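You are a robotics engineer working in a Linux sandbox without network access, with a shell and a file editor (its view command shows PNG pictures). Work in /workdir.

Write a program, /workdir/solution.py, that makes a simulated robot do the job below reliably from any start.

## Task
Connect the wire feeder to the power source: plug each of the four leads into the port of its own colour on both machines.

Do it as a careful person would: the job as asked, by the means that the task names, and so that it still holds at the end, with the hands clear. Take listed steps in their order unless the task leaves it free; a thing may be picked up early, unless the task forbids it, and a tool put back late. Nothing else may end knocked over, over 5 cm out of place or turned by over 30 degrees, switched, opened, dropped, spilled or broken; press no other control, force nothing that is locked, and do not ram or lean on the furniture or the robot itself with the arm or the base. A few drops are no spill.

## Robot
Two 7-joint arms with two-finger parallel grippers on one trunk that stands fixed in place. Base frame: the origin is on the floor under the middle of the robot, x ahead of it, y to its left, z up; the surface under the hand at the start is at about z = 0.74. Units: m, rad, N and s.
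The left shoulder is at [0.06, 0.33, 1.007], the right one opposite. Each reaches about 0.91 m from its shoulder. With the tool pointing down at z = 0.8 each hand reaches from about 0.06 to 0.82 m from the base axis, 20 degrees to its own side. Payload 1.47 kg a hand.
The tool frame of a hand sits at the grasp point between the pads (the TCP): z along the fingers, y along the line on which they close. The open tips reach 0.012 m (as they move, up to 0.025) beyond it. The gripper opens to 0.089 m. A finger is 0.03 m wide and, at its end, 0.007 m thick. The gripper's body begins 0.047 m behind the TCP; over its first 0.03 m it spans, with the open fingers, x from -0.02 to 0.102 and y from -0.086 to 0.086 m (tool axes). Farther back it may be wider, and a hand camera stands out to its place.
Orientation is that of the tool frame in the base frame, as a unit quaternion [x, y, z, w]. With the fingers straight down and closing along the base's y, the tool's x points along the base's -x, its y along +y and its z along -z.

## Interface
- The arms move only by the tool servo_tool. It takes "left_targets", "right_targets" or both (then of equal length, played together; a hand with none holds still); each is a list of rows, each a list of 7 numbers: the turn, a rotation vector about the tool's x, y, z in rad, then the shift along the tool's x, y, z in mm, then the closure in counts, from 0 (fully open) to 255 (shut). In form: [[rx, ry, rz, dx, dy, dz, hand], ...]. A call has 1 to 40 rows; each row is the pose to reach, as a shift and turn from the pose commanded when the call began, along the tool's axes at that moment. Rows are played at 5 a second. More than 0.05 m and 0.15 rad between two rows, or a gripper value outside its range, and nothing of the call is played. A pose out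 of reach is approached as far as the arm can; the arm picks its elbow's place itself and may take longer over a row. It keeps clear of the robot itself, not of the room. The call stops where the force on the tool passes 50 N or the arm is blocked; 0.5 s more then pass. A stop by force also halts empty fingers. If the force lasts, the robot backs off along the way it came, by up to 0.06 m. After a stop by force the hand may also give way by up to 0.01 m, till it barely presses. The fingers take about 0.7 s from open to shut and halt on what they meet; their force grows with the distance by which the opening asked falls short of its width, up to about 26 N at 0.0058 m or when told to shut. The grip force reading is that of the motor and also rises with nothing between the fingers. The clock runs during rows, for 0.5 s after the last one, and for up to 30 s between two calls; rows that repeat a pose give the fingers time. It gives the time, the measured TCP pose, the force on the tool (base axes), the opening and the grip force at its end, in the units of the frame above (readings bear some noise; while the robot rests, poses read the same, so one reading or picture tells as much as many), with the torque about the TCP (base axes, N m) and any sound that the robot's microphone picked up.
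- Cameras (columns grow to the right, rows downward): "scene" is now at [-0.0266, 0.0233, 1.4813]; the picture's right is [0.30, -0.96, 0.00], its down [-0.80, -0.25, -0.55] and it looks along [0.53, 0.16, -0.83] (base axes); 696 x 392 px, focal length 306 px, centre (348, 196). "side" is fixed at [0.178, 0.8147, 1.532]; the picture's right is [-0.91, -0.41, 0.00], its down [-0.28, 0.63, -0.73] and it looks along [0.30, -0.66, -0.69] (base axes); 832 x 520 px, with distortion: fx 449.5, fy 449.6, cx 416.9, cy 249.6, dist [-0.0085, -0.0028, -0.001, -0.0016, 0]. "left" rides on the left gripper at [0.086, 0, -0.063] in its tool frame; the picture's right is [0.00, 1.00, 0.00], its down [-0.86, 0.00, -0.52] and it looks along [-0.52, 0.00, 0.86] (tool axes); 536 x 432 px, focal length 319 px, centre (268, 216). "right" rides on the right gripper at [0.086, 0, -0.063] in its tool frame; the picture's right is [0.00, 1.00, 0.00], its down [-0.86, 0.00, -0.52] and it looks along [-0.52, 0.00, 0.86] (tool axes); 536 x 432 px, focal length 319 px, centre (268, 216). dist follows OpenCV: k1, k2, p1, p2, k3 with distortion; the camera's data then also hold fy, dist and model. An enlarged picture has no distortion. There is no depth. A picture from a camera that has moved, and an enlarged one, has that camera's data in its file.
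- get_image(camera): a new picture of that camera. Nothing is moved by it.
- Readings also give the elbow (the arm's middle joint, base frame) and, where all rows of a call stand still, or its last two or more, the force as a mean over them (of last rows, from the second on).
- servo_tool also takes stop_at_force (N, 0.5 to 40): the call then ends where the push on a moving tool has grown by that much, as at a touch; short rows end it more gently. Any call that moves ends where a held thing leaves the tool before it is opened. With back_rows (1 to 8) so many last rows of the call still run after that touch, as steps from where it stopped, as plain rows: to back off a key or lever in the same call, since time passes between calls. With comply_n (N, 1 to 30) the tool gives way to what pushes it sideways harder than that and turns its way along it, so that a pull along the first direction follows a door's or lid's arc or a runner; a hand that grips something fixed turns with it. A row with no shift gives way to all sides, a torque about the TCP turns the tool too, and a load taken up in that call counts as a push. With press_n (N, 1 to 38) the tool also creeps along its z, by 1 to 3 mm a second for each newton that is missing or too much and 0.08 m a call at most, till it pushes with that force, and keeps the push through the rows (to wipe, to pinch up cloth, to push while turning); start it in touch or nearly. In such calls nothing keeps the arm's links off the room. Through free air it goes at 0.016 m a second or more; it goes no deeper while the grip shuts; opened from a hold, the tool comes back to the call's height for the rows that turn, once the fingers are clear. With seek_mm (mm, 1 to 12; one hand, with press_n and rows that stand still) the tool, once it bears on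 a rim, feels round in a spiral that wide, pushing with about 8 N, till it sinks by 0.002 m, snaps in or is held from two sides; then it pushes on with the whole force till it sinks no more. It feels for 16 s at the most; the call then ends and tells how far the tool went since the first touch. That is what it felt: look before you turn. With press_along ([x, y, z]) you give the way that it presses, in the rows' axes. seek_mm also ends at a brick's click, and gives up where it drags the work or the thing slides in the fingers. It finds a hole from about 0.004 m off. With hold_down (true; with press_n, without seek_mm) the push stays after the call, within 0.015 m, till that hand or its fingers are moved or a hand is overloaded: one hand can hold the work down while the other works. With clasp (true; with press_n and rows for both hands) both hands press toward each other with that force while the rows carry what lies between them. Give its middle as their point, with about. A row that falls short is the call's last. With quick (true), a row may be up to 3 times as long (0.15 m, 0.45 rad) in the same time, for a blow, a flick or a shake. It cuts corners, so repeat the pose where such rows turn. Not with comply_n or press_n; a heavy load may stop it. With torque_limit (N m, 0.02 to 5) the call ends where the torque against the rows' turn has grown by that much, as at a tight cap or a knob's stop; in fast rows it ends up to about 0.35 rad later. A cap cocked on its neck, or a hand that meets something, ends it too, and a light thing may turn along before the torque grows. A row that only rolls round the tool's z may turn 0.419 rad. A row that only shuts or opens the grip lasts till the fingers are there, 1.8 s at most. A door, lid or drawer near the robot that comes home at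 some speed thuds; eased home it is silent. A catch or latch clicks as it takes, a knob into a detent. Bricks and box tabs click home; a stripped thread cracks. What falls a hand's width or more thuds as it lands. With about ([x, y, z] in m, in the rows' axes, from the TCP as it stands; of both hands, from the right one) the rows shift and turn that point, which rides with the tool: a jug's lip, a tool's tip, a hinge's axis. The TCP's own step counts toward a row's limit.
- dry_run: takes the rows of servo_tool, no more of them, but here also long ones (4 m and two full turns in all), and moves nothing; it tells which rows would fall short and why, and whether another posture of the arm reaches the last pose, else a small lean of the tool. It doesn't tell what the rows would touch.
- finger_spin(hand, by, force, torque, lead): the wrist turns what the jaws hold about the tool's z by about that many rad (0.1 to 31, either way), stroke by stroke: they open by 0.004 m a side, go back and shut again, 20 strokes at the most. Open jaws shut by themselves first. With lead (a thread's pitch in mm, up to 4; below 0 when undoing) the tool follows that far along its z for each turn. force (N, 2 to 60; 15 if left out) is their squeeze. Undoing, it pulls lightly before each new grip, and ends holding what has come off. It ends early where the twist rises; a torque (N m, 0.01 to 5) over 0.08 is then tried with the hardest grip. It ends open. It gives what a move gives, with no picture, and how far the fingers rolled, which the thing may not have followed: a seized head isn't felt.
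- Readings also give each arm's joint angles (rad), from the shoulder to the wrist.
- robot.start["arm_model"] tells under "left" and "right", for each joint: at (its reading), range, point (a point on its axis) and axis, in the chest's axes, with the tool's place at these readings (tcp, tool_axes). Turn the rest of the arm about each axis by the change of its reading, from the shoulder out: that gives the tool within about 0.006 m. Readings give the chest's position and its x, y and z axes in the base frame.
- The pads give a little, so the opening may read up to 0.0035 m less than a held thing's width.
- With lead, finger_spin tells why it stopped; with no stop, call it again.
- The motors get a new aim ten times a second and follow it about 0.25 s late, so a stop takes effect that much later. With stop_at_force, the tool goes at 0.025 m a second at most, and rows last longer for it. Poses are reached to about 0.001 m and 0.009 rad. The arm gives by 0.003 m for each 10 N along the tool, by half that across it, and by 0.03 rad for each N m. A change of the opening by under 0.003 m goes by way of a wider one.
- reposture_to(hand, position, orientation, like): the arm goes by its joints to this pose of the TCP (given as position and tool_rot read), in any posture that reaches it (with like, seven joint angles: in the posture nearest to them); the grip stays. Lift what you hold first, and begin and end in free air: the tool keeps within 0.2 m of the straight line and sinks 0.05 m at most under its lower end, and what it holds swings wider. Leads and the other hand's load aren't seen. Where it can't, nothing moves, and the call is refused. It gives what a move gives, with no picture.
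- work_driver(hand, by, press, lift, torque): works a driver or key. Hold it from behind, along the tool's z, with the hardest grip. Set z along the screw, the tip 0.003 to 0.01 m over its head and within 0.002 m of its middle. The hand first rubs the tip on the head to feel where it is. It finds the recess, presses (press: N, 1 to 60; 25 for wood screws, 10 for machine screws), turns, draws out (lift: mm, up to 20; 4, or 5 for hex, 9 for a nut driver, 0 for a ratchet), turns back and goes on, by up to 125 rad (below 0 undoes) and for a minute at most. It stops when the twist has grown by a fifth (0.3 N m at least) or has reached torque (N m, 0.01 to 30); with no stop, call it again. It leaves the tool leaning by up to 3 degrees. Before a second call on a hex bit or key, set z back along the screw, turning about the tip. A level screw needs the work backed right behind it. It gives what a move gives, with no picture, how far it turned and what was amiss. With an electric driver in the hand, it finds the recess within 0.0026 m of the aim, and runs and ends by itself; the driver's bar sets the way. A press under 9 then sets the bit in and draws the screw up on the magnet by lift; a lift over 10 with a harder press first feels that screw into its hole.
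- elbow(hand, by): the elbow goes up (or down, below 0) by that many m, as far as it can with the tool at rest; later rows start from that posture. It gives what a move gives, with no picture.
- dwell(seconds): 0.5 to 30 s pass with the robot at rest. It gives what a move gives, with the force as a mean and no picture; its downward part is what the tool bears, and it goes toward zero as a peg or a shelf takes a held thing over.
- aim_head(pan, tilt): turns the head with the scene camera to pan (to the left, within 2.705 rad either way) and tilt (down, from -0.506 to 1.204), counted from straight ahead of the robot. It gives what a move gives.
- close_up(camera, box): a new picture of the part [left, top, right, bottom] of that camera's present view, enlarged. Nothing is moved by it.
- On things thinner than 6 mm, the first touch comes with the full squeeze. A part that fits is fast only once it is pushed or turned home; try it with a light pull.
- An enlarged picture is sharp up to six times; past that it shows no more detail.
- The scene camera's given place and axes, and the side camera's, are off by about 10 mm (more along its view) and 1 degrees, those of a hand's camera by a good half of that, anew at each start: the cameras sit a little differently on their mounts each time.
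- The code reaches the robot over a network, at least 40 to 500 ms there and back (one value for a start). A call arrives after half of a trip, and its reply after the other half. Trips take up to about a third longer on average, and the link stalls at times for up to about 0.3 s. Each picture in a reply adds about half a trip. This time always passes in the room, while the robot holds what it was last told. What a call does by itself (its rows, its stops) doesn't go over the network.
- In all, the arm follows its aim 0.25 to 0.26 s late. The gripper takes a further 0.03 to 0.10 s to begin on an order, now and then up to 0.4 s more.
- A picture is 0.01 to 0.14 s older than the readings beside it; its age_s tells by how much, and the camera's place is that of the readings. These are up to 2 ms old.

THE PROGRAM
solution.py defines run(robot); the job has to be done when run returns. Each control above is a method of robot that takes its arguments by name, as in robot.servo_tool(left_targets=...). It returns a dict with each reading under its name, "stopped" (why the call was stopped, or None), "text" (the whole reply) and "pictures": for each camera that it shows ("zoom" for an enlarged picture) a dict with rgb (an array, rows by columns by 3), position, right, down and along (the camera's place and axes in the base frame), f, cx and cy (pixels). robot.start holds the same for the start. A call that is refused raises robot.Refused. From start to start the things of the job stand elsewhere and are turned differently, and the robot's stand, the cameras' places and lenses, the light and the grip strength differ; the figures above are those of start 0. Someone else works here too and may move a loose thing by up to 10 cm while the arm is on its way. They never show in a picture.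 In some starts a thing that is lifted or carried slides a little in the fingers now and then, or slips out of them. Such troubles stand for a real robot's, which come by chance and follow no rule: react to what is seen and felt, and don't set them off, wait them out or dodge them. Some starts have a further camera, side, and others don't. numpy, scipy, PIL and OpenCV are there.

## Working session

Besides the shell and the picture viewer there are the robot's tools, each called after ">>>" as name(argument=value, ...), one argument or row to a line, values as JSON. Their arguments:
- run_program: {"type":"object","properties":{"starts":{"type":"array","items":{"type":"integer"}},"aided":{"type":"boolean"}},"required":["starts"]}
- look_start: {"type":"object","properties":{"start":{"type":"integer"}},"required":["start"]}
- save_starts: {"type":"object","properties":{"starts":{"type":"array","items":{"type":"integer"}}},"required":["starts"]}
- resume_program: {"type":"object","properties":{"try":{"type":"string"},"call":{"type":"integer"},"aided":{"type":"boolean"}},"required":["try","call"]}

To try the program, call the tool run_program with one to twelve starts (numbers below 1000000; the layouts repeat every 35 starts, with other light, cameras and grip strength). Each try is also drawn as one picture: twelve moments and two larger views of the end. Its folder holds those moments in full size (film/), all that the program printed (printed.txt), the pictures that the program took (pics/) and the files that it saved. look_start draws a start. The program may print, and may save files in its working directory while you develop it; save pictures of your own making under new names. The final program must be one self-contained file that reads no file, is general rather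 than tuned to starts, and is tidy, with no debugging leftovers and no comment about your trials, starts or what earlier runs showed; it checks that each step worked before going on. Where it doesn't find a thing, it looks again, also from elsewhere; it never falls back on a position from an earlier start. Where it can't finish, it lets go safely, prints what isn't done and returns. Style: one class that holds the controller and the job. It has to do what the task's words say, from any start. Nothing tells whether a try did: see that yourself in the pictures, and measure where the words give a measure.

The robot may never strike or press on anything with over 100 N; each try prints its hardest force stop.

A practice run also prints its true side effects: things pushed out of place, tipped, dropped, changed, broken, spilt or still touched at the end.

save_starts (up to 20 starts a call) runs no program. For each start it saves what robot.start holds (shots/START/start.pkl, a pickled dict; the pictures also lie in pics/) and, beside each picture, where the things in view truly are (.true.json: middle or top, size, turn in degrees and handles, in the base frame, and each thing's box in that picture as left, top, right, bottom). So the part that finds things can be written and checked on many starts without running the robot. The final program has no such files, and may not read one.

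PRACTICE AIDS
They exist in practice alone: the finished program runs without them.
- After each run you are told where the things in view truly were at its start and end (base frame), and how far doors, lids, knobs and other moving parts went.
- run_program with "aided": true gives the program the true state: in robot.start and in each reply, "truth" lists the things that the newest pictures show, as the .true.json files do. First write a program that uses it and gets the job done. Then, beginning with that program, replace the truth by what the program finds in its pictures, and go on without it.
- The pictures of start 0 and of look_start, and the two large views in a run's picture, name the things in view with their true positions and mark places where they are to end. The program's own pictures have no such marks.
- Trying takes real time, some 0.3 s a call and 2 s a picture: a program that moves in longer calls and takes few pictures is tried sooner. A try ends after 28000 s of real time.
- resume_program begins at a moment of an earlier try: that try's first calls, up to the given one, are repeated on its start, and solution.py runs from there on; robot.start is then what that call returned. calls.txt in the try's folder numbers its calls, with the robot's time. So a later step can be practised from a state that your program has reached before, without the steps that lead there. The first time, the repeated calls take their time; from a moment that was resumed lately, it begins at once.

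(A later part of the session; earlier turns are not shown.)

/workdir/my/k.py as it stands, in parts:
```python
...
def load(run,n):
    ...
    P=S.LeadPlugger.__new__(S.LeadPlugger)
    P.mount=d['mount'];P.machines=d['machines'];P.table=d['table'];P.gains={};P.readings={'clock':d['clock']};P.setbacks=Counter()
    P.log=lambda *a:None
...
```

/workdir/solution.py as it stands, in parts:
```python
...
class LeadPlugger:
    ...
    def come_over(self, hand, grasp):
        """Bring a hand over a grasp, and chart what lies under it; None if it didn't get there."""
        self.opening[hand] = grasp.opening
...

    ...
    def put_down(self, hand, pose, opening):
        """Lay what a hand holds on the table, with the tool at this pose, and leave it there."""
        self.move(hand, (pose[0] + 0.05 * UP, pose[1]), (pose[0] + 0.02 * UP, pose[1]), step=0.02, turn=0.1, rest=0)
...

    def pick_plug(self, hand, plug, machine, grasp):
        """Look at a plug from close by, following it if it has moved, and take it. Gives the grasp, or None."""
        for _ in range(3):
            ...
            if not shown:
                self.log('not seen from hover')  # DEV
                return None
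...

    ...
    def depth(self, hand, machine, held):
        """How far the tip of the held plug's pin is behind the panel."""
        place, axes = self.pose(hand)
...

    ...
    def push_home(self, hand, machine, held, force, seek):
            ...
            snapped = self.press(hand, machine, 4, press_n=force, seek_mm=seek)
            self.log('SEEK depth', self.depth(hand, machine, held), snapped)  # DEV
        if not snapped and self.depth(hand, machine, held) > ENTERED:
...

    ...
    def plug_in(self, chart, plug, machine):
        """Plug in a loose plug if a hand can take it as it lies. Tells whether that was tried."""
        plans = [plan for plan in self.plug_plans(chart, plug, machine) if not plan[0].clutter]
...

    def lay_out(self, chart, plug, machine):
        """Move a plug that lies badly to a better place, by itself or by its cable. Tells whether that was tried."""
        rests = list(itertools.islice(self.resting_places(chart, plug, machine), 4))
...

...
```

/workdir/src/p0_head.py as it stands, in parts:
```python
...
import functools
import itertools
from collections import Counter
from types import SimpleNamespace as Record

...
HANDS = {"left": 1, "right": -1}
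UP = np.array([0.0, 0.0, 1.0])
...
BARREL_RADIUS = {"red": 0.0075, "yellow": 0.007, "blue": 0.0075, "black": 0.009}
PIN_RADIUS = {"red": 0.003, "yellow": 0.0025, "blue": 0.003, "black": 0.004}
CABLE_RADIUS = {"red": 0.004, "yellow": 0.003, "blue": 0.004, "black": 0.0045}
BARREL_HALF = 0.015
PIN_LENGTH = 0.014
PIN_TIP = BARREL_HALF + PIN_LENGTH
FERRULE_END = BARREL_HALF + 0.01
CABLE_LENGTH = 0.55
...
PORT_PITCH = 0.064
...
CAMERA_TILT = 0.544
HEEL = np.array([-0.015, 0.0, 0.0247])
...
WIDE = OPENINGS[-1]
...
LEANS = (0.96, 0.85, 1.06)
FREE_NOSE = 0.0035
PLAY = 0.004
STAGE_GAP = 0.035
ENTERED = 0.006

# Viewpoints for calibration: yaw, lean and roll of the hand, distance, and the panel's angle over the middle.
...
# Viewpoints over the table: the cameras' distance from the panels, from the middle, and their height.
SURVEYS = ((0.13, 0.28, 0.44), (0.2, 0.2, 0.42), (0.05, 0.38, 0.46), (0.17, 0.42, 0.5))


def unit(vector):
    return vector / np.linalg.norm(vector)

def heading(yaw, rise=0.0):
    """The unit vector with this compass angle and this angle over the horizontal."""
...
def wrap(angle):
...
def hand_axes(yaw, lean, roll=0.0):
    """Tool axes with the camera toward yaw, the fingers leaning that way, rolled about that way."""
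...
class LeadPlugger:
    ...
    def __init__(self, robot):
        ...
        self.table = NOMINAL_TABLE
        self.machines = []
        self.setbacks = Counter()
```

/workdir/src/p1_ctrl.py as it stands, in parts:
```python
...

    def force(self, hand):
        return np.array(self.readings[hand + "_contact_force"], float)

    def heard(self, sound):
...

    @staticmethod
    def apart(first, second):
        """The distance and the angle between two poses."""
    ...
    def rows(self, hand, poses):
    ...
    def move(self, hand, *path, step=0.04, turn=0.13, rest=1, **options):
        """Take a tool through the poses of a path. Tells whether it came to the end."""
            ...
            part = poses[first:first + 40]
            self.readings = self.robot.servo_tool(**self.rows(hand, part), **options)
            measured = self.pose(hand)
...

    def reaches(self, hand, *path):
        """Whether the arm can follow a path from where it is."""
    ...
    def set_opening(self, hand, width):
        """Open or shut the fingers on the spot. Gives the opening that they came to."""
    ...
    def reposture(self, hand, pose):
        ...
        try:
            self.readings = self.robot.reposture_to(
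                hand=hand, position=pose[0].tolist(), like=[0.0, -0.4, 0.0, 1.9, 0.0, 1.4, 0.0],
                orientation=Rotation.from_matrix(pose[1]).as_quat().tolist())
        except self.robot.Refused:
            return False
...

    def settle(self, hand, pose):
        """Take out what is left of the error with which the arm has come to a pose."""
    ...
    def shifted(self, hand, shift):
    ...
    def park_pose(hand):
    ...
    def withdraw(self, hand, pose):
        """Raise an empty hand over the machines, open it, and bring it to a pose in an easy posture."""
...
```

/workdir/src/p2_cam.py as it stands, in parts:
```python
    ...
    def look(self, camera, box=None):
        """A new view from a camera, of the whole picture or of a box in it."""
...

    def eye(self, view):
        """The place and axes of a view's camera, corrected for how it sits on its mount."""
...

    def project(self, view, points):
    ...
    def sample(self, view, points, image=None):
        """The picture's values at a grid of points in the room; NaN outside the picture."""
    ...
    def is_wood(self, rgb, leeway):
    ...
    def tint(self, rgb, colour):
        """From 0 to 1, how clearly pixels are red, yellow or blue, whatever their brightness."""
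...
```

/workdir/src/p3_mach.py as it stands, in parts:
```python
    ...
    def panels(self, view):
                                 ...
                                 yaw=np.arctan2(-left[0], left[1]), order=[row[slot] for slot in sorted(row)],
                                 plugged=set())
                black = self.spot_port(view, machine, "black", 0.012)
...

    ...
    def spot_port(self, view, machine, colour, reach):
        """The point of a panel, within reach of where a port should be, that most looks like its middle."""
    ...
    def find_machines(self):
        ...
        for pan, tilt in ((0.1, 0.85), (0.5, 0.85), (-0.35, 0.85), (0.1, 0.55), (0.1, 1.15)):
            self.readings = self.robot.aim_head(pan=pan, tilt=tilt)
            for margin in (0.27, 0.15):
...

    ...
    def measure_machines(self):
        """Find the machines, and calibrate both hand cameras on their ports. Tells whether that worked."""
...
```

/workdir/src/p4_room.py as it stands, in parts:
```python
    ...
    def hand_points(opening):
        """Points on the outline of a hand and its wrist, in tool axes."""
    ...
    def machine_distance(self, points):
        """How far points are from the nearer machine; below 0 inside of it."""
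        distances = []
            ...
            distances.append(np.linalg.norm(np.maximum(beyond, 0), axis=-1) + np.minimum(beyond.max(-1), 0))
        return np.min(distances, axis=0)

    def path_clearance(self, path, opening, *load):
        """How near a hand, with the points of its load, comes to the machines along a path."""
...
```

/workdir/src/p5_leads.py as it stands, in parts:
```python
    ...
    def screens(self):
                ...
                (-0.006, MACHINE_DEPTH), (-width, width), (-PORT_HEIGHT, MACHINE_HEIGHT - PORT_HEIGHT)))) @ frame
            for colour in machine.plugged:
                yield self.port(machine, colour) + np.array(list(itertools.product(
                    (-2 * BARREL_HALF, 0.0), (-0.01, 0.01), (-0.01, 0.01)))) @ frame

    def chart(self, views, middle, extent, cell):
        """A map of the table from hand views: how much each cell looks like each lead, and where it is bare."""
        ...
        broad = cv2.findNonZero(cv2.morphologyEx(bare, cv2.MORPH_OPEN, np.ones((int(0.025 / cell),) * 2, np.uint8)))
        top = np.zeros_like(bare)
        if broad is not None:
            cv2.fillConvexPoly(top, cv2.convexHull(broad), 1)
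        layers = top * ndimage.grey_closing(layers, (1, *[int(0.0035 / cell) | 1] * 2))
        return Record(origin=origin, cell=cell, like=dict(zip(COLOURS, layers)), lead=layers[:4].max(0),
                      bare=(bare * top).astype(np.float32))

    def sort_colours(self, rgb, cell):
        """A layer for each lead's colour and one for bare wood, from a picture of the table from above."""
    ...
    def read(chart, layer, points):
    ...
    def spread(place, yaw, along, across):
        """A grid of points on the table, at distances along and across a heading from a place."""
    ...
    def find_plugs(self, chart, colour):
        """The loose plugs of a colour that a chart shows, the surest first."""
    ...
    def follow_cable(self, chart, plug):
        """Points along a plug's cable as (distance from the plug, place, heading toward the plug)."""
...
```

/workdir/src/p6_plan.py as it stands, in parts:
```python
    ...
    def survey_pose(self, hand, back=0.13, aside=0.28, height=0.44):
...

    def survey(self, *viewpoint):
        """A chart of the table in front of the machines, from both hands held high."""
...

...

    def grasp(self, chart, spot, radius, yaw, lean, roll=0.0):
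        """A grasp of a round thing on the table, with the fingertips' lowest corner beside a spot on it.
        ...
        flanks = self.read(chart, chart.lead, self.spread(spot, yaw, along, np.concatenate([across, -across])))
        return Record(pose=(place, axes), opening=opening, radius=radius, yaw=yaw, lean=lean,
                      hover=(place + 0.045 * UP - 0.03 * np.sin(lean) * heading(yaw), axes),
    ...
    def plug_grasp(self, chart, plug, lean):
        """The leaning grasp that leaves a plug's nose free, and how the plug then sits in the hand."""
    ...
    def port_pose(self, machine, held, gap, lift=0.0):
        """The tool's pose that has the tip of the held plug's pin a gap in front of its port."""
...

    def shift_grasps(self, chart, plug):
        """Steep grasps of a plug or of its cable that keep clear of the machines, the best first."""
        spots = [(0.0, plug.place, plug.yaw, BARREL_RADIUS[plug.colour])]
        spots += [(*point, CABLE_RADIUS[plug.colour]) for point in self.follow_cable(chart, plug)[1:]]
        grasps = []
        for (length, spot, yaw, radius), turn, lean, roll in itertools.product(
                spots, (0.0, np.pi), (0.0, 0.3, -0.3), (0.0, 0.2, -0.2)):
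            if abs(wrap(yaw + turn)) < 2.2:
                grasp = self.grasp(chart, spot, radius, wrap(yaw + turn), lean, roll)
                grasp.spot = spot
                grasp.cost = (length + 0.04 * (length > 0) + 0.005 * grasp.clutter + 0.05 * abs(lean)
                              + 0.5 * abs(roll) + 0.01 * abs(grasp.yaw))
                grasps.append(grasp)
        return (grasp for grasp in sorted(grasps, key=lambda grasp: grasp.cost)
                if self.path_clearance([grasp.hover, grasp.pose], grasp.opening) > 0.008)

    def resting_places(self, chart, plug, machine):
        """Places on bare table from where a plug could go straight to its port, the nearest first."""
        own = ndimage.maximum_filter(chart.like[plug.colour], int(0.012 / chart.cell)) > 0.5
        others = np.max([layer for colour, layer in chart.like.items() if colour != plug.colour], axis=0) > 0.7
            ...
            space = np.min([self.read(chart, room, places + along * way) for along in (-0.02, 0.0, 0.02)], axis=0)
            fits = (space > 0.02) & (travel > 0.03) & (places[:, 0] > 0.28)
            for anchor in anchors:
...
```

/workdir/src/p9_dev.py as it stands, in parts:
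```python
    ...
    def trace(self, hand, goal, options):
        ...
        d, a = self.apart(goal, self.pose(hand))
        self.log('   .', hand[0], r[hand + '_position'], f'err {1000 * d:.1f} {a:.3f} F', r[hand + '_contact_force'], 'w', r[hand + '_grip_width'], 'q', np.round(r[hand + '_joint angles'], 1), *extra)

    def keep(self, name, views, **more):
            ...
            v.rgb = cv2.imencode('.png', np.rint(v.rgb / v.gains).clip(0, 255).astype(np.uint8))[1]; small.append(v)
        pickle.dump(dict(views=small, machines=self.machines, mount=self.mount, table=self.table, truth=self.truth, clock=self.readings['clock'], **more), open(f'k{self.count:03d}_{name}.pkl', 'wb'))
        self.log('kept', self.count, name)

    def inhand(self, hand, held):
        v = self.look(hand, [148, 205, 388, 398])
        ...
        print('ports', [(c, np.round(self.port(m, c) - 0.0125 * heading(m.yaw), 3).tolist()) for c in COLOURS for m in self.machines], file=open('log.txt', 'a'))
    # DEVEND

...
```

View /workdir/my/out.png

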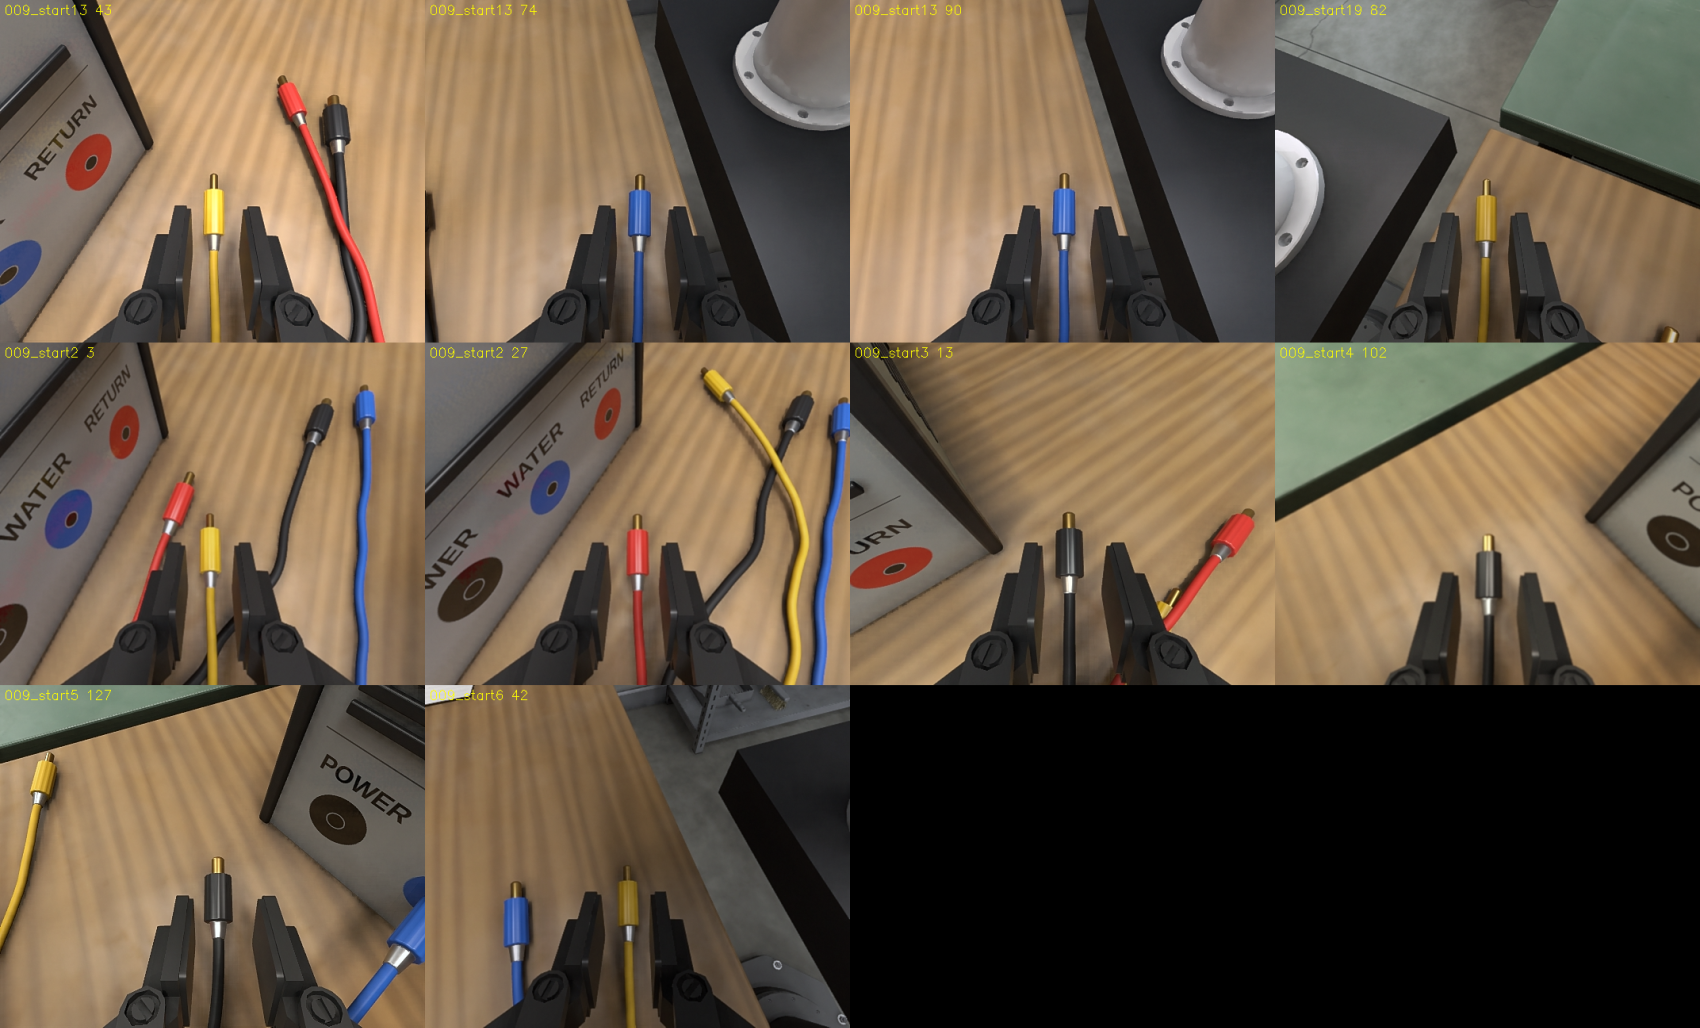

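```bash
cd /workdir && python3 - <<'E'
def sub(f,old,new,n=1):
    s=open(f).read(); assert s.count(old)>=1,(f,old); open(f,'w').write(s.replace(old,new) if n==0 else s.replace(old,new,n))
f='src/p0_head.py'
sub(f,'import itertools\n','import itertools\nimport re\n')
sub(f,'PIN_RADIUS = {"red": 0.003, "yellow": 0.0025, "blue": 0.003, "black": 0.004}','PIN_RADIUS = {"red": 0.0035, "yellow": 0.003, "blue": 0.0035, "black": 0.0045}')
sub(f,'''FREE_NOSE = 0.0035
PLAY = 0.004
STAGE_GAP = 0.035
ENTERED = 0.006
''','''FREE_NOSE = 0.0047
PLAY = 0.004

# How it is put in: the leans at which the hand fits before a panel, the gap at which the plug is checked
# once more, and the depth from which its pin is surely in the hole.
PORT_LEANS = (0.83, 1.2)
STAGE_GAP = 0.035
ENTERED = 0.005
''')
sub(f,'''        self.machines = []
''','''        self.table_outline = np.zeros((0, 2))
        self.machines = []
        self.sounds = []
''')
f='src/p1_ctrl.py'
s=open(f).read()
old=s[s.index('    def force(self, hand)'):s.index('    @staticmethod\n    def apart')]
sub(f,old,'''    def take(self, reply):
        """Keep the readings of a reply, and the snaps and pops of plugs going in and out."""
        self.readings = reply
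        self.sounds += re.findall("snap|pop", " ".join(re.findall("^heard.*", reply["text"], re.MULTILINE)))

''')
sub(f,'self.readings = self.robot.servo_tool(**self.rows(hand, part), **options)','self.take(self.robot.servo_tool(**self.rows(hand, part), **options))')
sub(f,'''            self.readings = self.robot.reposture_to(''','''            self.take(self.robot.reposture_to(''')
sub(f,'''as_quat().tolist())
''','''as_quat().tolist()))
''')
f='src/p2_cam.py'
sub(f,'''    def eye(self, view):''','''    def zoom(self, view, points, margin):
        """A new, enlarged view of some points of a view, with a margin in m around them."""
        pixels = self.project(view, np.array(points))
        border = margin * view.f / np.linalg.norm(points[0] - view.place)
        size = np.array(view.rgb.shape[1::-1])
        half = size * min(np.max((np.ptp(pixels, axis=0) / 2 + border) / size), 0.5)
        middle = np.clip((pixels.min(0) + pixels.max(0)) / 2, half, size - half)
        return self.look(view.camera, [*(middle - half), *(middle + half)])

    def eye(self, view):''')
sub('src/p3_mach.py','self.readings = self.robot.aim_head(pan=pan, tilt=tilt)','self.take(self.robot.aim_head(pan=pan, tilt=tilt))')
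f='src/p4_room.py'
sub(f,'"""How far points are from the nearer machine; below 0 inside of it."""','"""How far points are from the machines and the plugs in their ports; below 0 inside of them."""')
sub(f,'''        return np.min(distances, axis=0)''','''            for colour in machine.plugged:
                out, aside, over = np.moveaxis(local, -1, 0)
                aside = aside - PORT_PITCH * (machine.order.index(colour) - 1.5)
                distances.append(np.linalg.norm([np.maximum(-out - 0.035, 0), aside, over], axis=0) - 0.012)
        return np.min(distances, axis=0)''')
f='src/p5_leads.py'
sub(f,'''        top = np.zeros_like(bare)
        if broad is not None:
            cv2.fillConvexPoly(top, cv2.convexHull(broad), 1)
''','''        if broad is not None:
            corners = np.vstack([self.table_outline, origin + cell * cv2.convexHull(broad).reshape(-1, 2)[:, ::-1]])
            self.table_outline = cv2.convexHull(corners.astype(np.float32)).reshape(-1, 2)
        top = np.zeros_like(bare)
        if len(self.table_outline):
            cv2.fillConvexPoly(top, np.rint((self.table_outline - origin) / cell).astype(np.int32)[:, ::-1].copy(), 1)
''')
open(f,'a').write('''
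    def table_margin(self, place):
        """How far a place is inside the table's edge."""
        return cv2.pointPolygonTest(self.table_outline, (float(place[0]), float(place[1])), True)

    def guess_plug(self, chart, colour, other_end):
        """Where a hidden plug should be: just past the piece of its cable that is farthest from the other end."""
        cable = chart.like[colour] > 0.6
        wood_around = ndimage.uniform_filter(chart.bare, int(0.025 / chart.cell)) > 0.5
        pieces, count = ndimage.label(cable & wood_around, np.ones((3, 3)))
        long = np.bincount(pieces.ravel()) * chart.cell ** 2 > 0.025 * 2 * CABLE_RADIUS[colour]
        points = chart.origin + chart.cell * np.argwhere(long[pieces] & (pieces > 0))
        points = points[np.linalg.norm(points - other_end[:2], axis=1) < CABLE_LENGTH + 0.06]
        if not len(points):
            return None
        end = points[np.argmax(np.linalg.norm(points - other_end[:2], axis=1))]
        piece = points[np.linalg.norm(points - end, axis=1) < 0.03]
        way = np.linalg.svd(piece - piece.mean(0), full_matrices=False)[2][0]
        way = way * (1 if way @ (end - piece.mean(0)) > 0 else -1)
        return Record(colour=colour, yaw=np.arctan2(way[1], way[0]), score=0.0,
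                      place=np.append(piece.mean(0) + (0.015 + FERRULE_END) * way, self.table + BARREL_RADIUS[colour]))

    @staticmethod
    def plug_edges(colour, with_pin):
        """Points on the edges of a plug seen from the side: along it, across it, toward the eye, and 1 on its rims."""
        pin, barrel = PIN_RADIUS[colour], BARREL_RADIUS[colour]
        flanks = [((0.005, barrel), (0.012, barrel)), ((-0.017, 0.645 * barrel), (-0.024, 0.52 * barrel))]
        rims = [(BARREL_HALF, 0.93 * barrel, 17), (-BARREL_HALF, 0.97 * barrel, 17), (-FERRULE_END, 0.5 * barrel, 9)]
        if with_pin:
            flanks.append(((BARREL_HALF + 0.004, pin), (PIN_TIP - 0.002, pin)))
            rims.append((PIN_TIP, 0.6 * pin, 7))
        points = [(along, side * radius, 0.0, 0) for flank in flanks
                  for along, radius in np.linspace(*flank, 8) for side in (1, -1)]
        points += [(along, radius * part, radius * np.sqrt(1 - part ** 2), 1) for along, radius, count in rims
                   for part in np.linspace(-0.92, 0.92, count)]
        return np.array(points).T

    def fit_outline(self, view, colour, middle, way, ranges, with_pin=True):
        """Fit a plug that points up the picture to the edges in a close view.

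        It is sought over ranges along it, across it and toward the eye (mm) and of its pitch (degrees).
        Gives its middle, the way that it points, and from 0 to 1 how clear its edges are.
        """
        across = unit(np.cross(self.eye(view)[0] - middle, way))
        frame = np.array([way, across, np.cross(way, across)])
        along, aside, near, rim = self.plug_edges(colour, with_pin)

        def edge_maps(blur):
            image = np.log(cv2.GaussianBlur(view.rgb, (0, 0), blur) + 25)
            slopes = blur * np.linalg.norm(np.gradient(image, axis=(1, 0)), axis=-1)
            return slopes / (slopes + 0.1)

        def misfit(poses, edges):
            pitch, slew = np.radians(poses[..., 3:4]), np.radians(poses[..., 4:5])
            local = np.stack([along * np.cos(pitch) - near * np.sin(pitch), aside + along * slew,
                              along * np.sin(pitch) + near * np.cos(pitch)], axis=-1)
            column, row = np.moveaxis(self.project(view, middle + (local + poses[..., None, :3] / 1000) @ frame), -1, 0)
            return -ndimage.map_coordinates(edges, [np.broadcast_to(rim, row.shape), row, column], order=1).mean(-1)

        def refine(pose, edges):
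            simplex = np.vstack([pose, pose + np.diag([0.3, 0.2, 1.0, 3.0, 0.4])])
            return optimize.minimize(misfit, pose, args=(edges,), method="Nelder-Mead",
                                     options={"initial_simplex": simplex, "xatol": 0.05, "fatol": 1e-4}).x

        coarse, fine = edge_maps(2.5), edge_maps(1.0)
        guesses = np.array(list(itertools.product(*ranges, (0.0,))))
        guesses = guesses[np.argsort(misfit(guesses, coarse))[:12:3]]
        pose = min((refine(refine(guess, coarse), fine) for guess in guesses), key=lambda pose: misfit(pose, fine))
        pitch = np.radians(pose[3])
        self.log('   outline', colour, np.round(pose, 1), round(-misfit(pose, fine), 2))  # DEV
        return middle + pose[:3] @ frame / 1000, np.cos(pitch) * way + np.sin(pitch) * frame[2], -misfit(pose, fine)
''')
E
cat > src/p7_act.py <<'E'

    # ------------------------------------------------------------------ handling

    def holding(self, hand, radius):
        return max(2 * radius - 0.0045, 0.0015) < self.readings[hand + "_grip_width"] < 2 * radius + 0.003

    def come_over(self, hand, grasp):
        """Bring a hand over a grasp, and chart what lies under it; None if it didn't get there."""
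        self.opening[hand] = grasp.opening
        near = self.apart(self.aim[hand], grasp.hover)[0] < 0.13
        if not self.move(hand, *([grasp.hover] if near else self.approach_path(hand, grasp.hover)), rest=3):
            return None
        views = [self.look(hand)]
        self.keep('hover', views)  # DEV
        return self.chart(views, grasp.pose[0], np.array([0.15, 0.15]), 0.0006)

    def close_on(self, hand, grasp):
        """Lower the open fingers round a thing and shut them. Where they don't hold it then, they leave it again."""
        place, axes = grasp.pose
        if self.move(hand, (place + 0.03 * UP, axes), (place + 0.016 * UP, axes), step=0.005, rest=0, stop_at_force=8):
            if self.move(hand, grasp.pose, step=0.002, stop_at_force=5):
                self.settle(hand, grasp.pose)
            else:
                self.move(hand, self.shifted(hand, 0.001 * UP))
        if self.pose(hand)[0][2] - place[2] < 0.012:
            self.set_opening(hand, 0.0)
            if self.holding(hand, grasp.radius):
                return True
        self.log('NO GRIP')  # DEV
        self.let_go(hand, 0.04 * UP)
        return False

    def let_go(self, hand, shift):
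        """Open the fingers just clear of what they hold, and take the hand away."""
        if not self.opening[hand]:
            self.set_opening(hand, max(self.readings[hand + "_grip_width"], 0.012) + 2.5 * PLAY)
        self.move(hand, self.shifted(hand, shift), step=0.012, rest=0)

    def put_down(self, hand, pose):
        """Lay what a hand holds on the table, with the tool at this pose, and leave it there."""
        if self.move(hand, (pose[0] + 0.05 * UP, pose[1]), (pose[0] + 0.02 * UP, pose[1]), step=0.02, turn=0.1, rest=0):
            self.move(hand, (pose[0] + 0.001 * UP, pose[1]), step=0.003, stop_at_force=4)
            self.let_go(hand, 0.04 * UP)
        else:
            self.give_up_hold(hand)

    def give_up_hold(self, hand):
        """Empty a hand where it is: away from the panels, and not before what it holds is down."""
        nearest = min(self.machines, key=lambda machine: np.linalg.norm(machine.middle - self.aim[hand][0]))
        back = max(0.04 - self.path_clearance([self.aim[hand]], 0.018), 0.0)
        self.move(hand, self.shifted(hand, -back * heading(nearest.yaw)), step=0.008, rest=0)
        if not self.opening[hand] and self.readings[hand + "_grip_width"] > 0.002:
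            place, axes = self.aim[hand]
            height = (place[2] + self.hand_points(0.018) @ axes[2]).min() - self.table
            self.move(hand, self.shifted(hand, (0.002 - height) * UP), step=0.004, stop_at_force=4)
        self.let_go(hand, 0.04 * UP)

    def measure_hold(self, view, held):
        """See how a plug sits in the fingers. Tells whether it can be put into a port like that."""
        if not self.holding(view.camera, BARREL_RADIUS[held.colour]):
            return False
        place, axes = view.tool
        tip, way = place + axes @ held.tip, axes @ heading(0.0, held.lean)
        close = self.zoom(view, [tip, tip - (PIN_TIP + FERRULE_END) * way], 0.01)
        middle, way, clearness = self.fit_outline(close, held.colour, tip - PIN_TIP * way, way, (
            np.arange(-10, 8.1, 0.5), (-0.6, 0.0, 0.6), np.arange(-6, 8.1, 2), np.arange(-36, 37, 6)))
        tip, way = (middle + PIN_TIP * way - place) @ axes * (1, 0, 1), way @ axes
        lean = np.arctan2(way[2], way[0])
        if clearness > 0.4:
            held.tip, held.lean = tip, np.clip(lean, *PORT_LEANS)
        nose = (tip - HEEL * (-1, 0, 1)) @ heading(0.0, held.lean) - PIN_LENGTH
        self.inhand(close, held, nose, lean)  # DEV
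        return clearness > 0.4 and abs(lean - held.lean) < 0.12 and nose > 0.0

    def pick_plug(self, hand, plug, grasp, patience):
        """Look at a plug from close by, following it if it has moved, and take it. Gives the grasp, or None."""
        for _ in range(3):
            chart = self.come_over(hand, grasp)
            shown = self.find_plugs(chart, plug.colour) if chart else []
            if not shown:
                self.log('not seen from hover')  # DEV
                return None
            plug = min(shown, key=lambda each: np.linalg.norm(each.place - plug.place))
            planned, grasp = grasp, self.plug_grasp(chart, plug, grasp.lean)
            self.log('hover', plug.colour, plug.place, plug.yaw, plug.parts, 'clutter', grasp.clutter, 'moved', *self.apart(planned.pose, grasp.pose))  # DEV
            distance, angle = self.apart(planned.pose, grasp.pose)
            if angle > 1.0 or self.path_clearance([self.aim[hand], grasp.hover, grasp.pose], grasp.opening) < 0.006:
                return None
            if distance < 0.015 and angle < 0.25:
                if grasp.clutter > patience or not self.close_on(hand, grasp):
                    return None
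                if self.measure_hold(self.look(hand), grasp.held):
                    return grasp
                self.let_go(hand, 0.04 * UP)
                return None
            if not self.reaches(hand, grasp.hover, grasp.pose):
                return None
        return None

    def depth(self, hand, machine, held):
        """How far the tip of the held plug's pin is behind the panel."""
        place, axes = self.pose(hand)
        return (place + axes @ held.tip - machine.middle) @ heading(machine.yaw)

    def push_home(self, hand, machine, held, seek):
        """Ease the pin into its hole, feeling for that if need be, and push. Tells whether the plug is fast."""
        inward, earlier = heading(machine.yaw), len(self.sounds)

        def latched():
            return self.sounds[earlier:][-1:] == ["snap"]

        def push(force):
            stroke = PIN_LENGTH - self.depth(hand, machine, held) + 0.002 + 0.0008 * force
            self.move(hand, self.shifted(hand, stroke * inward), step=0.0012, stop_at_force=force)
            self.log('push', force, 'depth', self.depth(hand, machine, held), latched())  # DEV

        push(6)
        if not latched() and self.depth(hand, machine, held) < ENTERED:
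            self.move(hand, self.aim[hand], rest=4, press_n=20, seek_mm=seek,
                      press_along=(inward @ self.aim[hand][1]).tolist())
            self.log('SEEK depth', self.depth(hand, machine, held), latched())  # DEV
        for force in (16, 23, 30):
            if (latched() or not self.holding(hand, BARREL_RADIUS[held.colour])
                    or not ENTERED < self.depth(hand, machine, held) < PIN_LENGTH + 0.003):
                break
            push(force)
        if not latched() or not self.holding(hand, BARREL_RADIUS[held.colour]):
            return latched()
        seated = self.depth(hand, machine, held)
        self.move(hand, self.shifted(hand, -0.007 * inward), step=0.0007, stop_at_force=4)
        self.log('pull came', seated - self.depth(hand, machine, held), bool(self.readings['stopped']))  # DEV
        return latched() and seated - self.depth(hand, machine, held) < 0.003

    def insert(self, hand, machine, held):
        """From before the port, check port and plug and push the plug home. Tells whether it is fast."""
        for seek in (4, 7, 10):
            view = self.look(hand)
            if not self.measure_hold(view, held) or not self.port_is_there(view, machine, held.colour):
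                return False
            path = [self.port_pose(machine, held, gap) for gap in (0.014, 0.004, -PIN_LENGTH)]
            if not self.reaches(hand, *path):
                return False
            if self.move(hand, *path[:2], step=0.008, turn=0.05, stop_at_force=8):
                self.settle(hand, path[1])
                if self.push_home(hand, machine, held, seek):
                    return True
            if not self.back_out(hand, machine, held):
                return False
        return False

    def back_out(self, hand, machine, held):
        """Draw a plug that isn't fast straight out, to where it is checked. Tells whether it is still in the hand."""
        if self.move(hand, self.shifted(hand, -(self.depth(hand, machine, held) + 0.025) * heading(machine.yaw)),
                     step=0.004, rest=3):
            self.aim[hand] = self.pose(hand)
            self.move(hand, self.port_pose(machine, held, STAGE_GAP, 0.025), step=0.012, rest=3)
        return self.holding(hand, BARREL_RADIUS[held.colour])

    def port_is_there(self, view, machine, colour):
        """Whether a view shows a port's disc where it was measured; where not, the machines are measured anew."""
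        shown = self.spot_port(view, machine, colour, 0.012)
        self.log('port seen off', None if shown is None else 1000 * (shown - self.port(machine, colour)))  # DEV
        self.measured = shown is not None and np.linalg.norm(shown - self.port(machine, colour)) < 0.005
        return self.measured

    def leave_plug(self, hand, machine, colour):
        machine.plugged.add(colour)
        self.let_go(hand, 0.045 * UP - 0.025 * heading(machine.yaw))

    def deliver(self, hand, plug, machine, grasp):
        """Take a plug from the table to its port, or back to the table if it doesn't go in."""
        grasp = self.pick_plug(hand, plug, grasp, 25 + 40 * machine.setbacks[plug.colour])
        if grasp is None:
            return
        path = self.carry_path(self.aim[hand], machine, grasp.held)
        if path is None or not self.move(hand, *path, step=0.02, turn=0.1, rest=3):
            self.give_up_hold(hand)
        elif self.insert(hand, machine, grasp.held):
            self.leave_plug(hand, machine, plug.colour)
        elif self.holding(hand, grasp.radius) and self.move(hand, *path[::-1], step=0.02, turn=0.1, rest=0):
            self.put_down(hand, grasp.pose)
        else:
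            self.give_up_hold(hand)

    def plug_in(self, chart, plug, machine):
        """Plug in a loose plug if a hand can take it as it lies. Tells whether that was tried."""
        patience = 10 * machine.setbacks[plug.colour]
        plans = [plan for plan in self.plug_plans(chart, plug, machine) if plug.score and plan[0].clutter <= patience]
        self.log('plans', len(plans), 'clutter', self.plug_grasp(chart, plug, LEANS[0]).clutter)  # DEV
        for hand in self.hands_for([plug.place, self.port(machine, plug.colour)]) if plans else ():
            for grasp, path in plans:
                if self.reaches(hand, *self.approach_path(hand, grasp.hover), *path):
                    self.log('deliver', hand, plug.colour, 'lean', grasp.lean)  # DEV
                    self.deliver(hand, plug, machine, grasp)
                    return True
        return False

    def shift(self, hand, colour, grasp, goal):
        """Carry a lead by a grasp to a goal, if it still lies there."""
        chart = self.come_over(hand, grasp)
        points = self.spread(grasp.spot, grasp.yaw, np.linspace(-0.01, 0.01, 5), np.linspace(-0.004, 0.004, 5))
        if chart is None or self.read(chart, chart.like[colour], points).max(1).mean() < 0.4:
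            self.log('lead not at the spot')  # DEV
            return
        if self.close_on(hand, grasp):
            if self.move(hand, self.shifted(hand, 0.04 * UP), step=0.015, rest=0):
                self.put_down(hand, goal)
            else:
                self.give_up_hold(hand)

    def lay_out(self, chart, plug, machine):
        """Move a plug that lies badly to a better place, by itself or by its cable. Tells whether that was tried."""
        rests = list(itertools.islice(self.resting_places(chart, plug, machine), 4))
        grasps = list(itertools.islice(self.shift_grasps(chart, plug), 12))
        turn = machine.setbacks[plug.colour] // 3
        rests, grasps = (each[turn % max(len(each), 1):] + each[:turn % max(len(each), 1)] for each in (rests, grasps))
        self.log('rests', len(rests), 'grasps', len(grasps))  # DEV
        for hand in self.hands_for([plug.place, rests[0].place, grasps[0].spot]) if rests and grasps else ():
            for grasp, rest in itertools.product(grasps, rests):
                swing = Rotation.from_euler("z", wrap(rest.yaw - plug.yaw)).as_matrix()
                goal = (rest.place + swing @ (grasp.pose[0] - plug.place), swing @ grasp.pose[1])
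                path = [grasp.pose, (grasp.pose[0] + 0.04 * UP, grasp.pose[1]), (goal[0] + 0.05 * UP, goal[1]), goal]
                if (self.table_margin(goal[0]) > 0.03 and self.path_clearance(path, grasp.opening) > 0.006
                        and self.reaches(hand, *self.approach_path(hand, grasp.hover), *path)):
                    self.log('lay out', hand, plug.colour, plug.place[:2], round(np.degrees(plug.yaw)), 'to', rest.place[:2], round(np.degrees(rest.yaw)), 'spot', grasp.spot[:2], 'r', grasp.radius, 'lean', grasp.lean, 'clutter', grasp.clutter)  # DEV
                    self.shift(hand, plug.colour, grasp, goal)
                    return True
        return False

    # ---------------------------------------------------------------- inspection

    def plug_gap(self, view, machine, colour):
        """How far the plug in a port stands out from its seat; None if no plug of its colour is in it."""
        inward, port = heading(machine.yaw), self.port(machine, colour)
        close = self.zoom(view, [port, port - (PIN_TIP + FERRULE_END) * inward], 0.012)
        middle, _, clearness = self.fit_outline(close, colour, port - BARREL_HALF * inward, inward, (
            np.arange(-13, 1.1, 0.25), (-0.6, 0.0, 0.6), (0.0,), (0.0,)), with_pin=False)
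        ray = unit(middle - self.eye(close)[0])
        gap = np.linalg.lstsq(np.column_stack([inward, ray]), port - middle, rcond=None)[0][0] - BARREL_HALF
        across = unit(np.cross(ray, inward))
        barrel = self.sample(close, middle + np.linspace(-0.012, 0.0, 9)[:, None, None] * inward
                             + np.linspace(-0.005, 0.005, 9)[None, :, None] * across)
        plain = ~self.is_wood(barrel, 1.0) & (np.max([self.tint(barrel, each) for each in COLOURS[:3]], axis=0) < 0.5)
        coloured = np.mean(plain if colour == "black" else self.tint(barrel, colour) > 0.5)
        self.keep('port', [close], colour=colour, machine=machine)  # DEV
        self.log('PORT', colour, 'gap', round(1000 * gap, 1), 'clear', round(clearness, 2), 'coloured', round(coloured, 2))  # DEV
        return gap if clearness > 0.35 and coloured > 0.6 and gap < PIN_LENGTH else None

    def inspect(self, machine):
        """Look down on a machine's ports. Gives the gap of each plug in them, or None if no hand gets there."""
        target = machine.middle - 0.025 * heading(machine.yaw)
        for hand in self.hands_for([machine.middle]):
            for lean, distance in ((0.75, 0.27), (0.6, 0.3), (0.9, 0.25)):
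                pose = self.viewpoint(target, hand_axes(machine.yaw, lean), distance, 0.25 + CAMERA_TILT - lean)
                path = self.approach_path(hand, pose)
                if (self.path_clearance([self.aim[hand], *path], WIDE) > 0.015 and self.reaches(hand, *path)
                        and self.move(hand, *path, rest=3)):
                    view = self.look(hand)
                    gaps = {colour: self.plug_gap(view, machine, colour) for colour in COLOURS}
                    self.withdraw(hand, self.survey_pose(hand))
                    return {colour: gap for colour, gap in gaps.items() if gap is not None}
        return None

    def reseat(self, machine, colour, gap):
        """Take a plug that stands loose in its port, and push it home."""
        lean, radius = LEANS[0], BARREL_RADIUS[colour]
        over_heel = heading(0.0, lean - np.pi / 2)
        held = Record(colour=colour, lean=lean, tip=HEEL + radius * over_heel + heading(0.0, lean) * (
            PIN_LENGTH + FREE_NOSE - 2 * HEEL[0] * np.cos(lean)))
        grasp = Record(pose=self.port_pose(machine, held, gap - PIN_LENGTH), radius=radius)
        hover = self.port_pose(machine, held, gap + 0.01, 0.05)
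        for hand in self.hands_for([self.port(machine, colour)]):
            path = [*self.approach_path(hand, self.port_pose(machine, held, 0.06, 0.06)), hover]
            if self.reaches(hand, *path, grasp.pose):
                self.opening[hand] = 2 * (radius + PLAY)
                if self.move(hand, *path) and self.close_on(hand, grasp):
                    if (self.push_home(hand, machine, held, 4)
                            or self.back_out(hand, machine, held) and self.insert(hand, machine, held)):
                        self.leave_plug(hand, machine, colour)
                    else:
                        machine.plugged.discard(colour)
                        self.give_up_hold(hand)
                self.withdraw(hand, self.survey_pose(hand))
                return
E
cat > src/p8_job.py <<'E'

    # ----------------------------------------------------------------------- job

    def check_ports(self):
        """See which ports hold their plugs, and push home those that stand loose."""
        self.sounds.clear()
        self.stand_by()
        for machine in self.machines:
            gaps = self.inspect(machine)
            machine.seated = {colour for colour, gap in (gaps or {}).items() if gap < SEATED}
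            if gaps is not None:
                machine.plugged = set(gaps)
                for colour in machine.plugged - machine.seated:
                    self.log('RESEAT', colour)  # DEV
                    self.reseat(machine, colour, gaps[colour])

    def advance(self):
        """Look over the table, from elsewhere if need be, and deal with one plug. Tells whether there was one."""
        for guessing, viewpoint in itertools.product((False, True), SURVEYS):
            chart = self.survey(*viewpoint)
            errands = self.errands(chart, guessing)
            self.log('errands', *[f"{p.colour}({p.place[0]:.3f},{p.place[1]:.3f},{np.degrees(p.yaw):.0f},{p.score:.2f})" for p, m in errands])  # DEV
            for plug, machine in errands:
                ways = (self.plug_in, self.lay_out)
                if any(way(chart, plug, machine) for way in (ways[::-1] if machine.setbacks[plug.colour] % 4 == 3 else ways)):
                    machine.setbacks[plug.colour] += plug.colour not in machine.plugged
                    self.log('=== ', plug.colour, 'IN' if plug.colour in machine.plugged else 'not in')  # DEV
                    return True
        return False

    def unfinished(self):
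        """The ports that have not been seen with their plugs seated."""
        return [f"the {colour} port of the {side} machine" for side, machine in zip(HANDS, self.machines)
                for colour in COLOURS if colour not in machine.seated]

    def work(self):
        idle = 0
        for _ in range(ROUNDS):
            if not self.measured:
                self.measured = self.measure_machines()
                idle += not self.measured
            elif "pop" in self.sounds or all(len(machine.plugged) == len(COLOURS) for machine in self.machines):
                self.check_ports()
                if not self.unfinished():
                    return
            elif not self.advance():
                idle += 1
                self.check_ports()
            if idle > 2:
                return

    def run(self):
        for _ in range(3):
            try:
                self.work()
                break
            except self.robot.Refused as refusal:
                print("A call was refused:", refusal)
                for hand in HANDS:
                    if not self.opening[hand]:
                        self.give_up_hold(hand)
        for hand in HANDS:
            self.withdraw(hand, self.park_pose(hand))
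        if len(self.machines) < 2:
            print("Not done: the two machines were not found, and no lead is plugged in.")
        elif self.unfinished():
            print("Not done: no plug was seen seated in " + ", ".join(self.unfinished()) + ".")
        else:
            print("Done: all four leads are seated in both machines.")
        self.finish()  # DEV
E
python3 - <<'E'
def sub(f,old,new):
    s=open(f).read(); assert s.count(old)>=1,(f,old); open(f,'w').write(s.replace(old,new,1))
f='src/p0_head.py'
sub(f,'''        self.setbacks = Counter()
''','''        self.measured = False
''')
sub(f,'''once more, and the depth from which its pin is surely in the hole.''','''once more, the depth from which its pin is surely in the hole, and the widest gap of a seated plug.''')
sub(f,'ENTERED = 0.005\n','ENTERED = 0.005\nSEATED = 0.002\n')
sub(f,'''(0.17, 0.42, 0.5))
''','''(0.17, 0.42, 0.5))

# The most rounds of looking and acting that the job may take.
ROUNDS = 45
''')
sub('src/p3_mach.py','plugged=set())','plugged=set(), seated=set(), setbacks=Counter())')
f='src/p6_plan.py'
s=open(f).read()
old=s[s.index('    def survey(self'):s.index('    def grasp(self')]
sub(f,old,'''    def stand_by(self, *viewpoint):
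        """Bring both hands high over the table, the lower one first."""
        for hand in sorted(HANDS, key=lambda hand: self.aim[hand][0][2]):
            pose = self.survey_pose(hand, *viewpoint)
            if max(self.apart(pose, self.aim[hand])) > 0.01:
                self.withdraw(hand, pose)

    def survey(self, *viewpoint):
        """A chart of the table in front of the machines."""
        self.stand_by(*viewpoint)
        views = [self.look(hand) for hand in HANDS]
        self.keep('survey', views)  # DEV
        return self.chart(views, self.middle - (0.15, 0.0, 0.0), np.array([0.36, 0.72]), 0.00125)

    def errands(self, chart, guessing):
        """Each loose plug in a chart with the machine that it goes to, in the order in which to take them."""
        errands = []
        for colour in COLOURS:
            waiting = [machine for machine in self.machines if colour not in machine.plugged]
            plugs = self.find_plugs(chart, colour)[:len(waiting)] if waiting else []
            if guessing and len(plugs) < len(waiting):
                ends = [self.port(machine, colour) for machine in self.machines if colour in machine.plugged]
                guess = self.guess_plug(chart, colour, [*ends, *(plug.place for plug in plugs), self.middle][0])
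                plugs += [guess] if guess else []
            pairings = [list(zip(plugs, machines)) for machines in itertools.permutations(waiting)]
            errands += min(pairings, key=lambda pairs: sum(
                np.sum((plug.place - self.port(machine, colour)) ** 2) for plug, machine in pairs))

        def rank(errand):
            plug, machine = errand
            begun = any(plug.colour in each.plugged for each in self.machines)
            crowded = self.plug_grasp(chart, plug, LEANS[0]).clutter > 0
            far_end = plug.place - CABLE_LENGTH * heading(plug.yaw)
            port = self.port(machine, plug.colour)
            shoved_off = not begun and self.table_margin(port + CABLE_LENGTH * unit(far_end - port)) < 0.04
            return (self.machine_distance(plug.place) - 0.15 * begun + 0.1 * crowded + 0.3 * shoved_off
                    + 0.3 * max(0.7 - plug.score, 0) + 0.05 * max(machine.setbacks[plug.colour] - 1, 0))

        return sorted(errands, key=rank)

''')
s=open(f).read()
old=s[s.index('    def shift_grasps'):s.index('    def resting_places')]
sub(f,old,'''    def shift_grasps(self, chart, plug):
        """Steep grasps of a plug or of its cable that keep clear of the machines, the best first."""
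        spots = [(0.0, plug.place, plug.yaw, BARREL_RADIUS[plug.colour])] if plug.score else []
        spots += [(*point, CABLE_RADIUS[plug.colour]) for point in self.follow_cable(chart, plug)[1:]]
        grasps = []
        for (length, spot, yaw, radius), turn, lean, roll in itertools.product(
                spots, (0.0, np.pi), (0.0, 0.3, -0.3), (0.0, 0.2, -0.2)):
            if abs(wrap(yaw + turn)) < 2.2:
                grasp = self.grasp(chart, spot, radius, wrap(yaw + turn), lean, roll)
                cost = (length + 0.04 * (length > 0) + 0.005 * grasp.clutter + 0.05 * abs(lean)
                        + 0.5 * abs(roll) + 0.01 * abs(grasp.yaw))
                grasps.append((cost, (length // 0.025, turn), grasp))
        offered = set()
        for _, stretch, grasp in sorted(grasps, key=lambda each: each[0]):
            if stretch not in offered and self.path_clearance([grasp.hover, grasp.pose], grasp.opening) > 0.008:
                offered.add(stretch)
                yield grasp

''')
sub(f,'return Record(pose=(place, axes), opening=opening,','return Record(pose=(place, axes), spot=spot, opening=opening,')
sub(f,'(travel > 0.03)','(travel > (0.03 if plug.score else 0.08))')
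f='src/p9_dev.py'
s=open(f).read()
old=s[s.index('    def inhand'):s.index('    # DEVEND')]
sub(f,old,'''    def inhand(self, v, held, nose, lean):
        place, axes = v.tool
        self.keep('inhand', [v], held=held)
        T = [t for t in self.truth if t['name'] == held.colour + ' plug']
        msg = ''
        if T:
            t = min(T, key=lambda t: np.linalg.norm(t['centre'] - place))
            way = axes @ np.array([np.cos(lean), 0, np.sin(lean)])
            e = np.array(t['centre']) - (place + axes @ held.tip - 0.027 * way)
            msg = 'true-est: along %.1f across %.1f up %.1f tilt %.0f' % (1000 * e @ way, 1000 * e @ axes[:, 1], 1000 * e[2], t['tilt'] - 90 - np.degrees(np.arcsin(way[2])))
        self.log('INHAND nose %.1f lean %.2f' % (1000 * nose, lean), msg)

    def finish(self):
        print('setbacks', [{k: v for k, v in m.setbacks.items() if v} for m in self.machines])
        print('ports', [(c, np.round(self.port(m, c) - 0.013 * heading(m.yaw), 3).tolist()) for c in COLOURS for m in self.machines], file=open('log.txt', 'a'))
''')
sub(f,"table=self.table,","table=self.table, outline=self.table_outline,")
sub('my/k.py',"P.setbacks=Counter()","P.table_outline=d.get('outline',np.zeros((0,2)))")
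E
./build.sh; python3 -m pyflakes solution.py 2>&1 | head; cd my; python3 - <<'E'
from k import *
import time
for run,n in [('009_start1',23),('009_start1',36),('009_start1',37),('009_start4',7),('009_start3',6)]:
    P,d=load(run,n); P.log=print; v=d['views'][0]; h=d['held']; place,axes=v.tool; tip,way=place+axes@h.tip,axes@S.heading(0,h.lean); t=time.time()
    P.fit_outline(v,h.colour,tip-S.PIN_TIP*way,way,(np.arange(-10, 8.1, 0.5), (-0.6, 0.0, 0.6), np.arange(-6, 8.1, 2), np.arange(-36, 37, 6))); print(time.time()-t)
P,d=load('008_start7',19)
for m in P.machines: m.setbacks=Counter()
ch=P.chart(d['views'],P.middle-(0.15,0,0),np.array([.36,.72]),0.00125)
for p,m in P.errands(ch,True): print(p.colour,p.place.round(3),round(np.degrees(p.yaw)),round(p.score,2), len(list(P.shift_grasps(ch,p))))
print([ (c.place.round(3),c.parts,c.score) for c in (P.find_plugs(ch,'yellow'),P.cands)[1]])
E
```

```text
python3.13: No module named pyflakes
   outline red [-1.2 -0.4  0.9 -0.2 -0.1] 0.68
0.3144359588623047
   outline red [-1.6  0.4  2.2 12.2 -0.6] 0.6
0.2085127830505371
   outline red [-1.3  0.2  0.9  9.3 -0.5] 0.59
0.1931145191192627
   outline red [-4.4  0.7 -0.5  5.8  0.6] 0.61
0.20625901222229004
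   outline black [ 0.3 -0.2  0.1  0.2  0.5] 0.61
0.2102336883544922
black [ 0.457 -0.199  0.75 ] -77 0.82 6
blue [0.364 0.246 0.748] 87 0.89 22
yellow [0.407 0.154 0.748] 80 0.0 20
yellow [ 0.385 -0.359  0.748] -93 0.91 22
blue [ 0.329 -0.353  0.748] -93 0.91 22
[(array([ 0.385, -0.359,  0.748]), array([0.87, 0.94, 0.  , 0.99, 0.  , 0.32, 0.  ]), np.float64(0.9055051922524893)), (array([0.417, 0.242, 0.748]), array([0.77, 0.28, 0.02, 0.04, 0.  , 0.55, 0.  ]), np.float64(0.29796553811209114)), (array([0.397, 0.033, 0.748]), array([0.48, 0.07, 0.  , 0.99, 0.44, 0.62, 1.  ]), np.float64(0.2733037005254736)), (array([0.408, 0.145, 0.748]), array([0.51, 0.06, 0.04, 1.  , 0.98, 1.  , 1.  ]), np.float64(0.28517477278247283)), (array([0.401, 0.112, 0.748]), array([0.5 , 0.  , 0.05, 1.  , 0.87, 1.  , 1.  ]), np.float64(0.25026212675994475)), (array([0.408, 0.145, 0.748]), array([0.51, 0.07, 0.04, 1.  , 0.98, 1.  , 1.  ]), np.float64(0.28693381709664084)), (array([0.399, 0.098, 0.748]), array([0.49, 0.02, 0.07, 1.  , 0.3 , 0.94, 1.  ]), np.float64(0.2529198497638953))]
```

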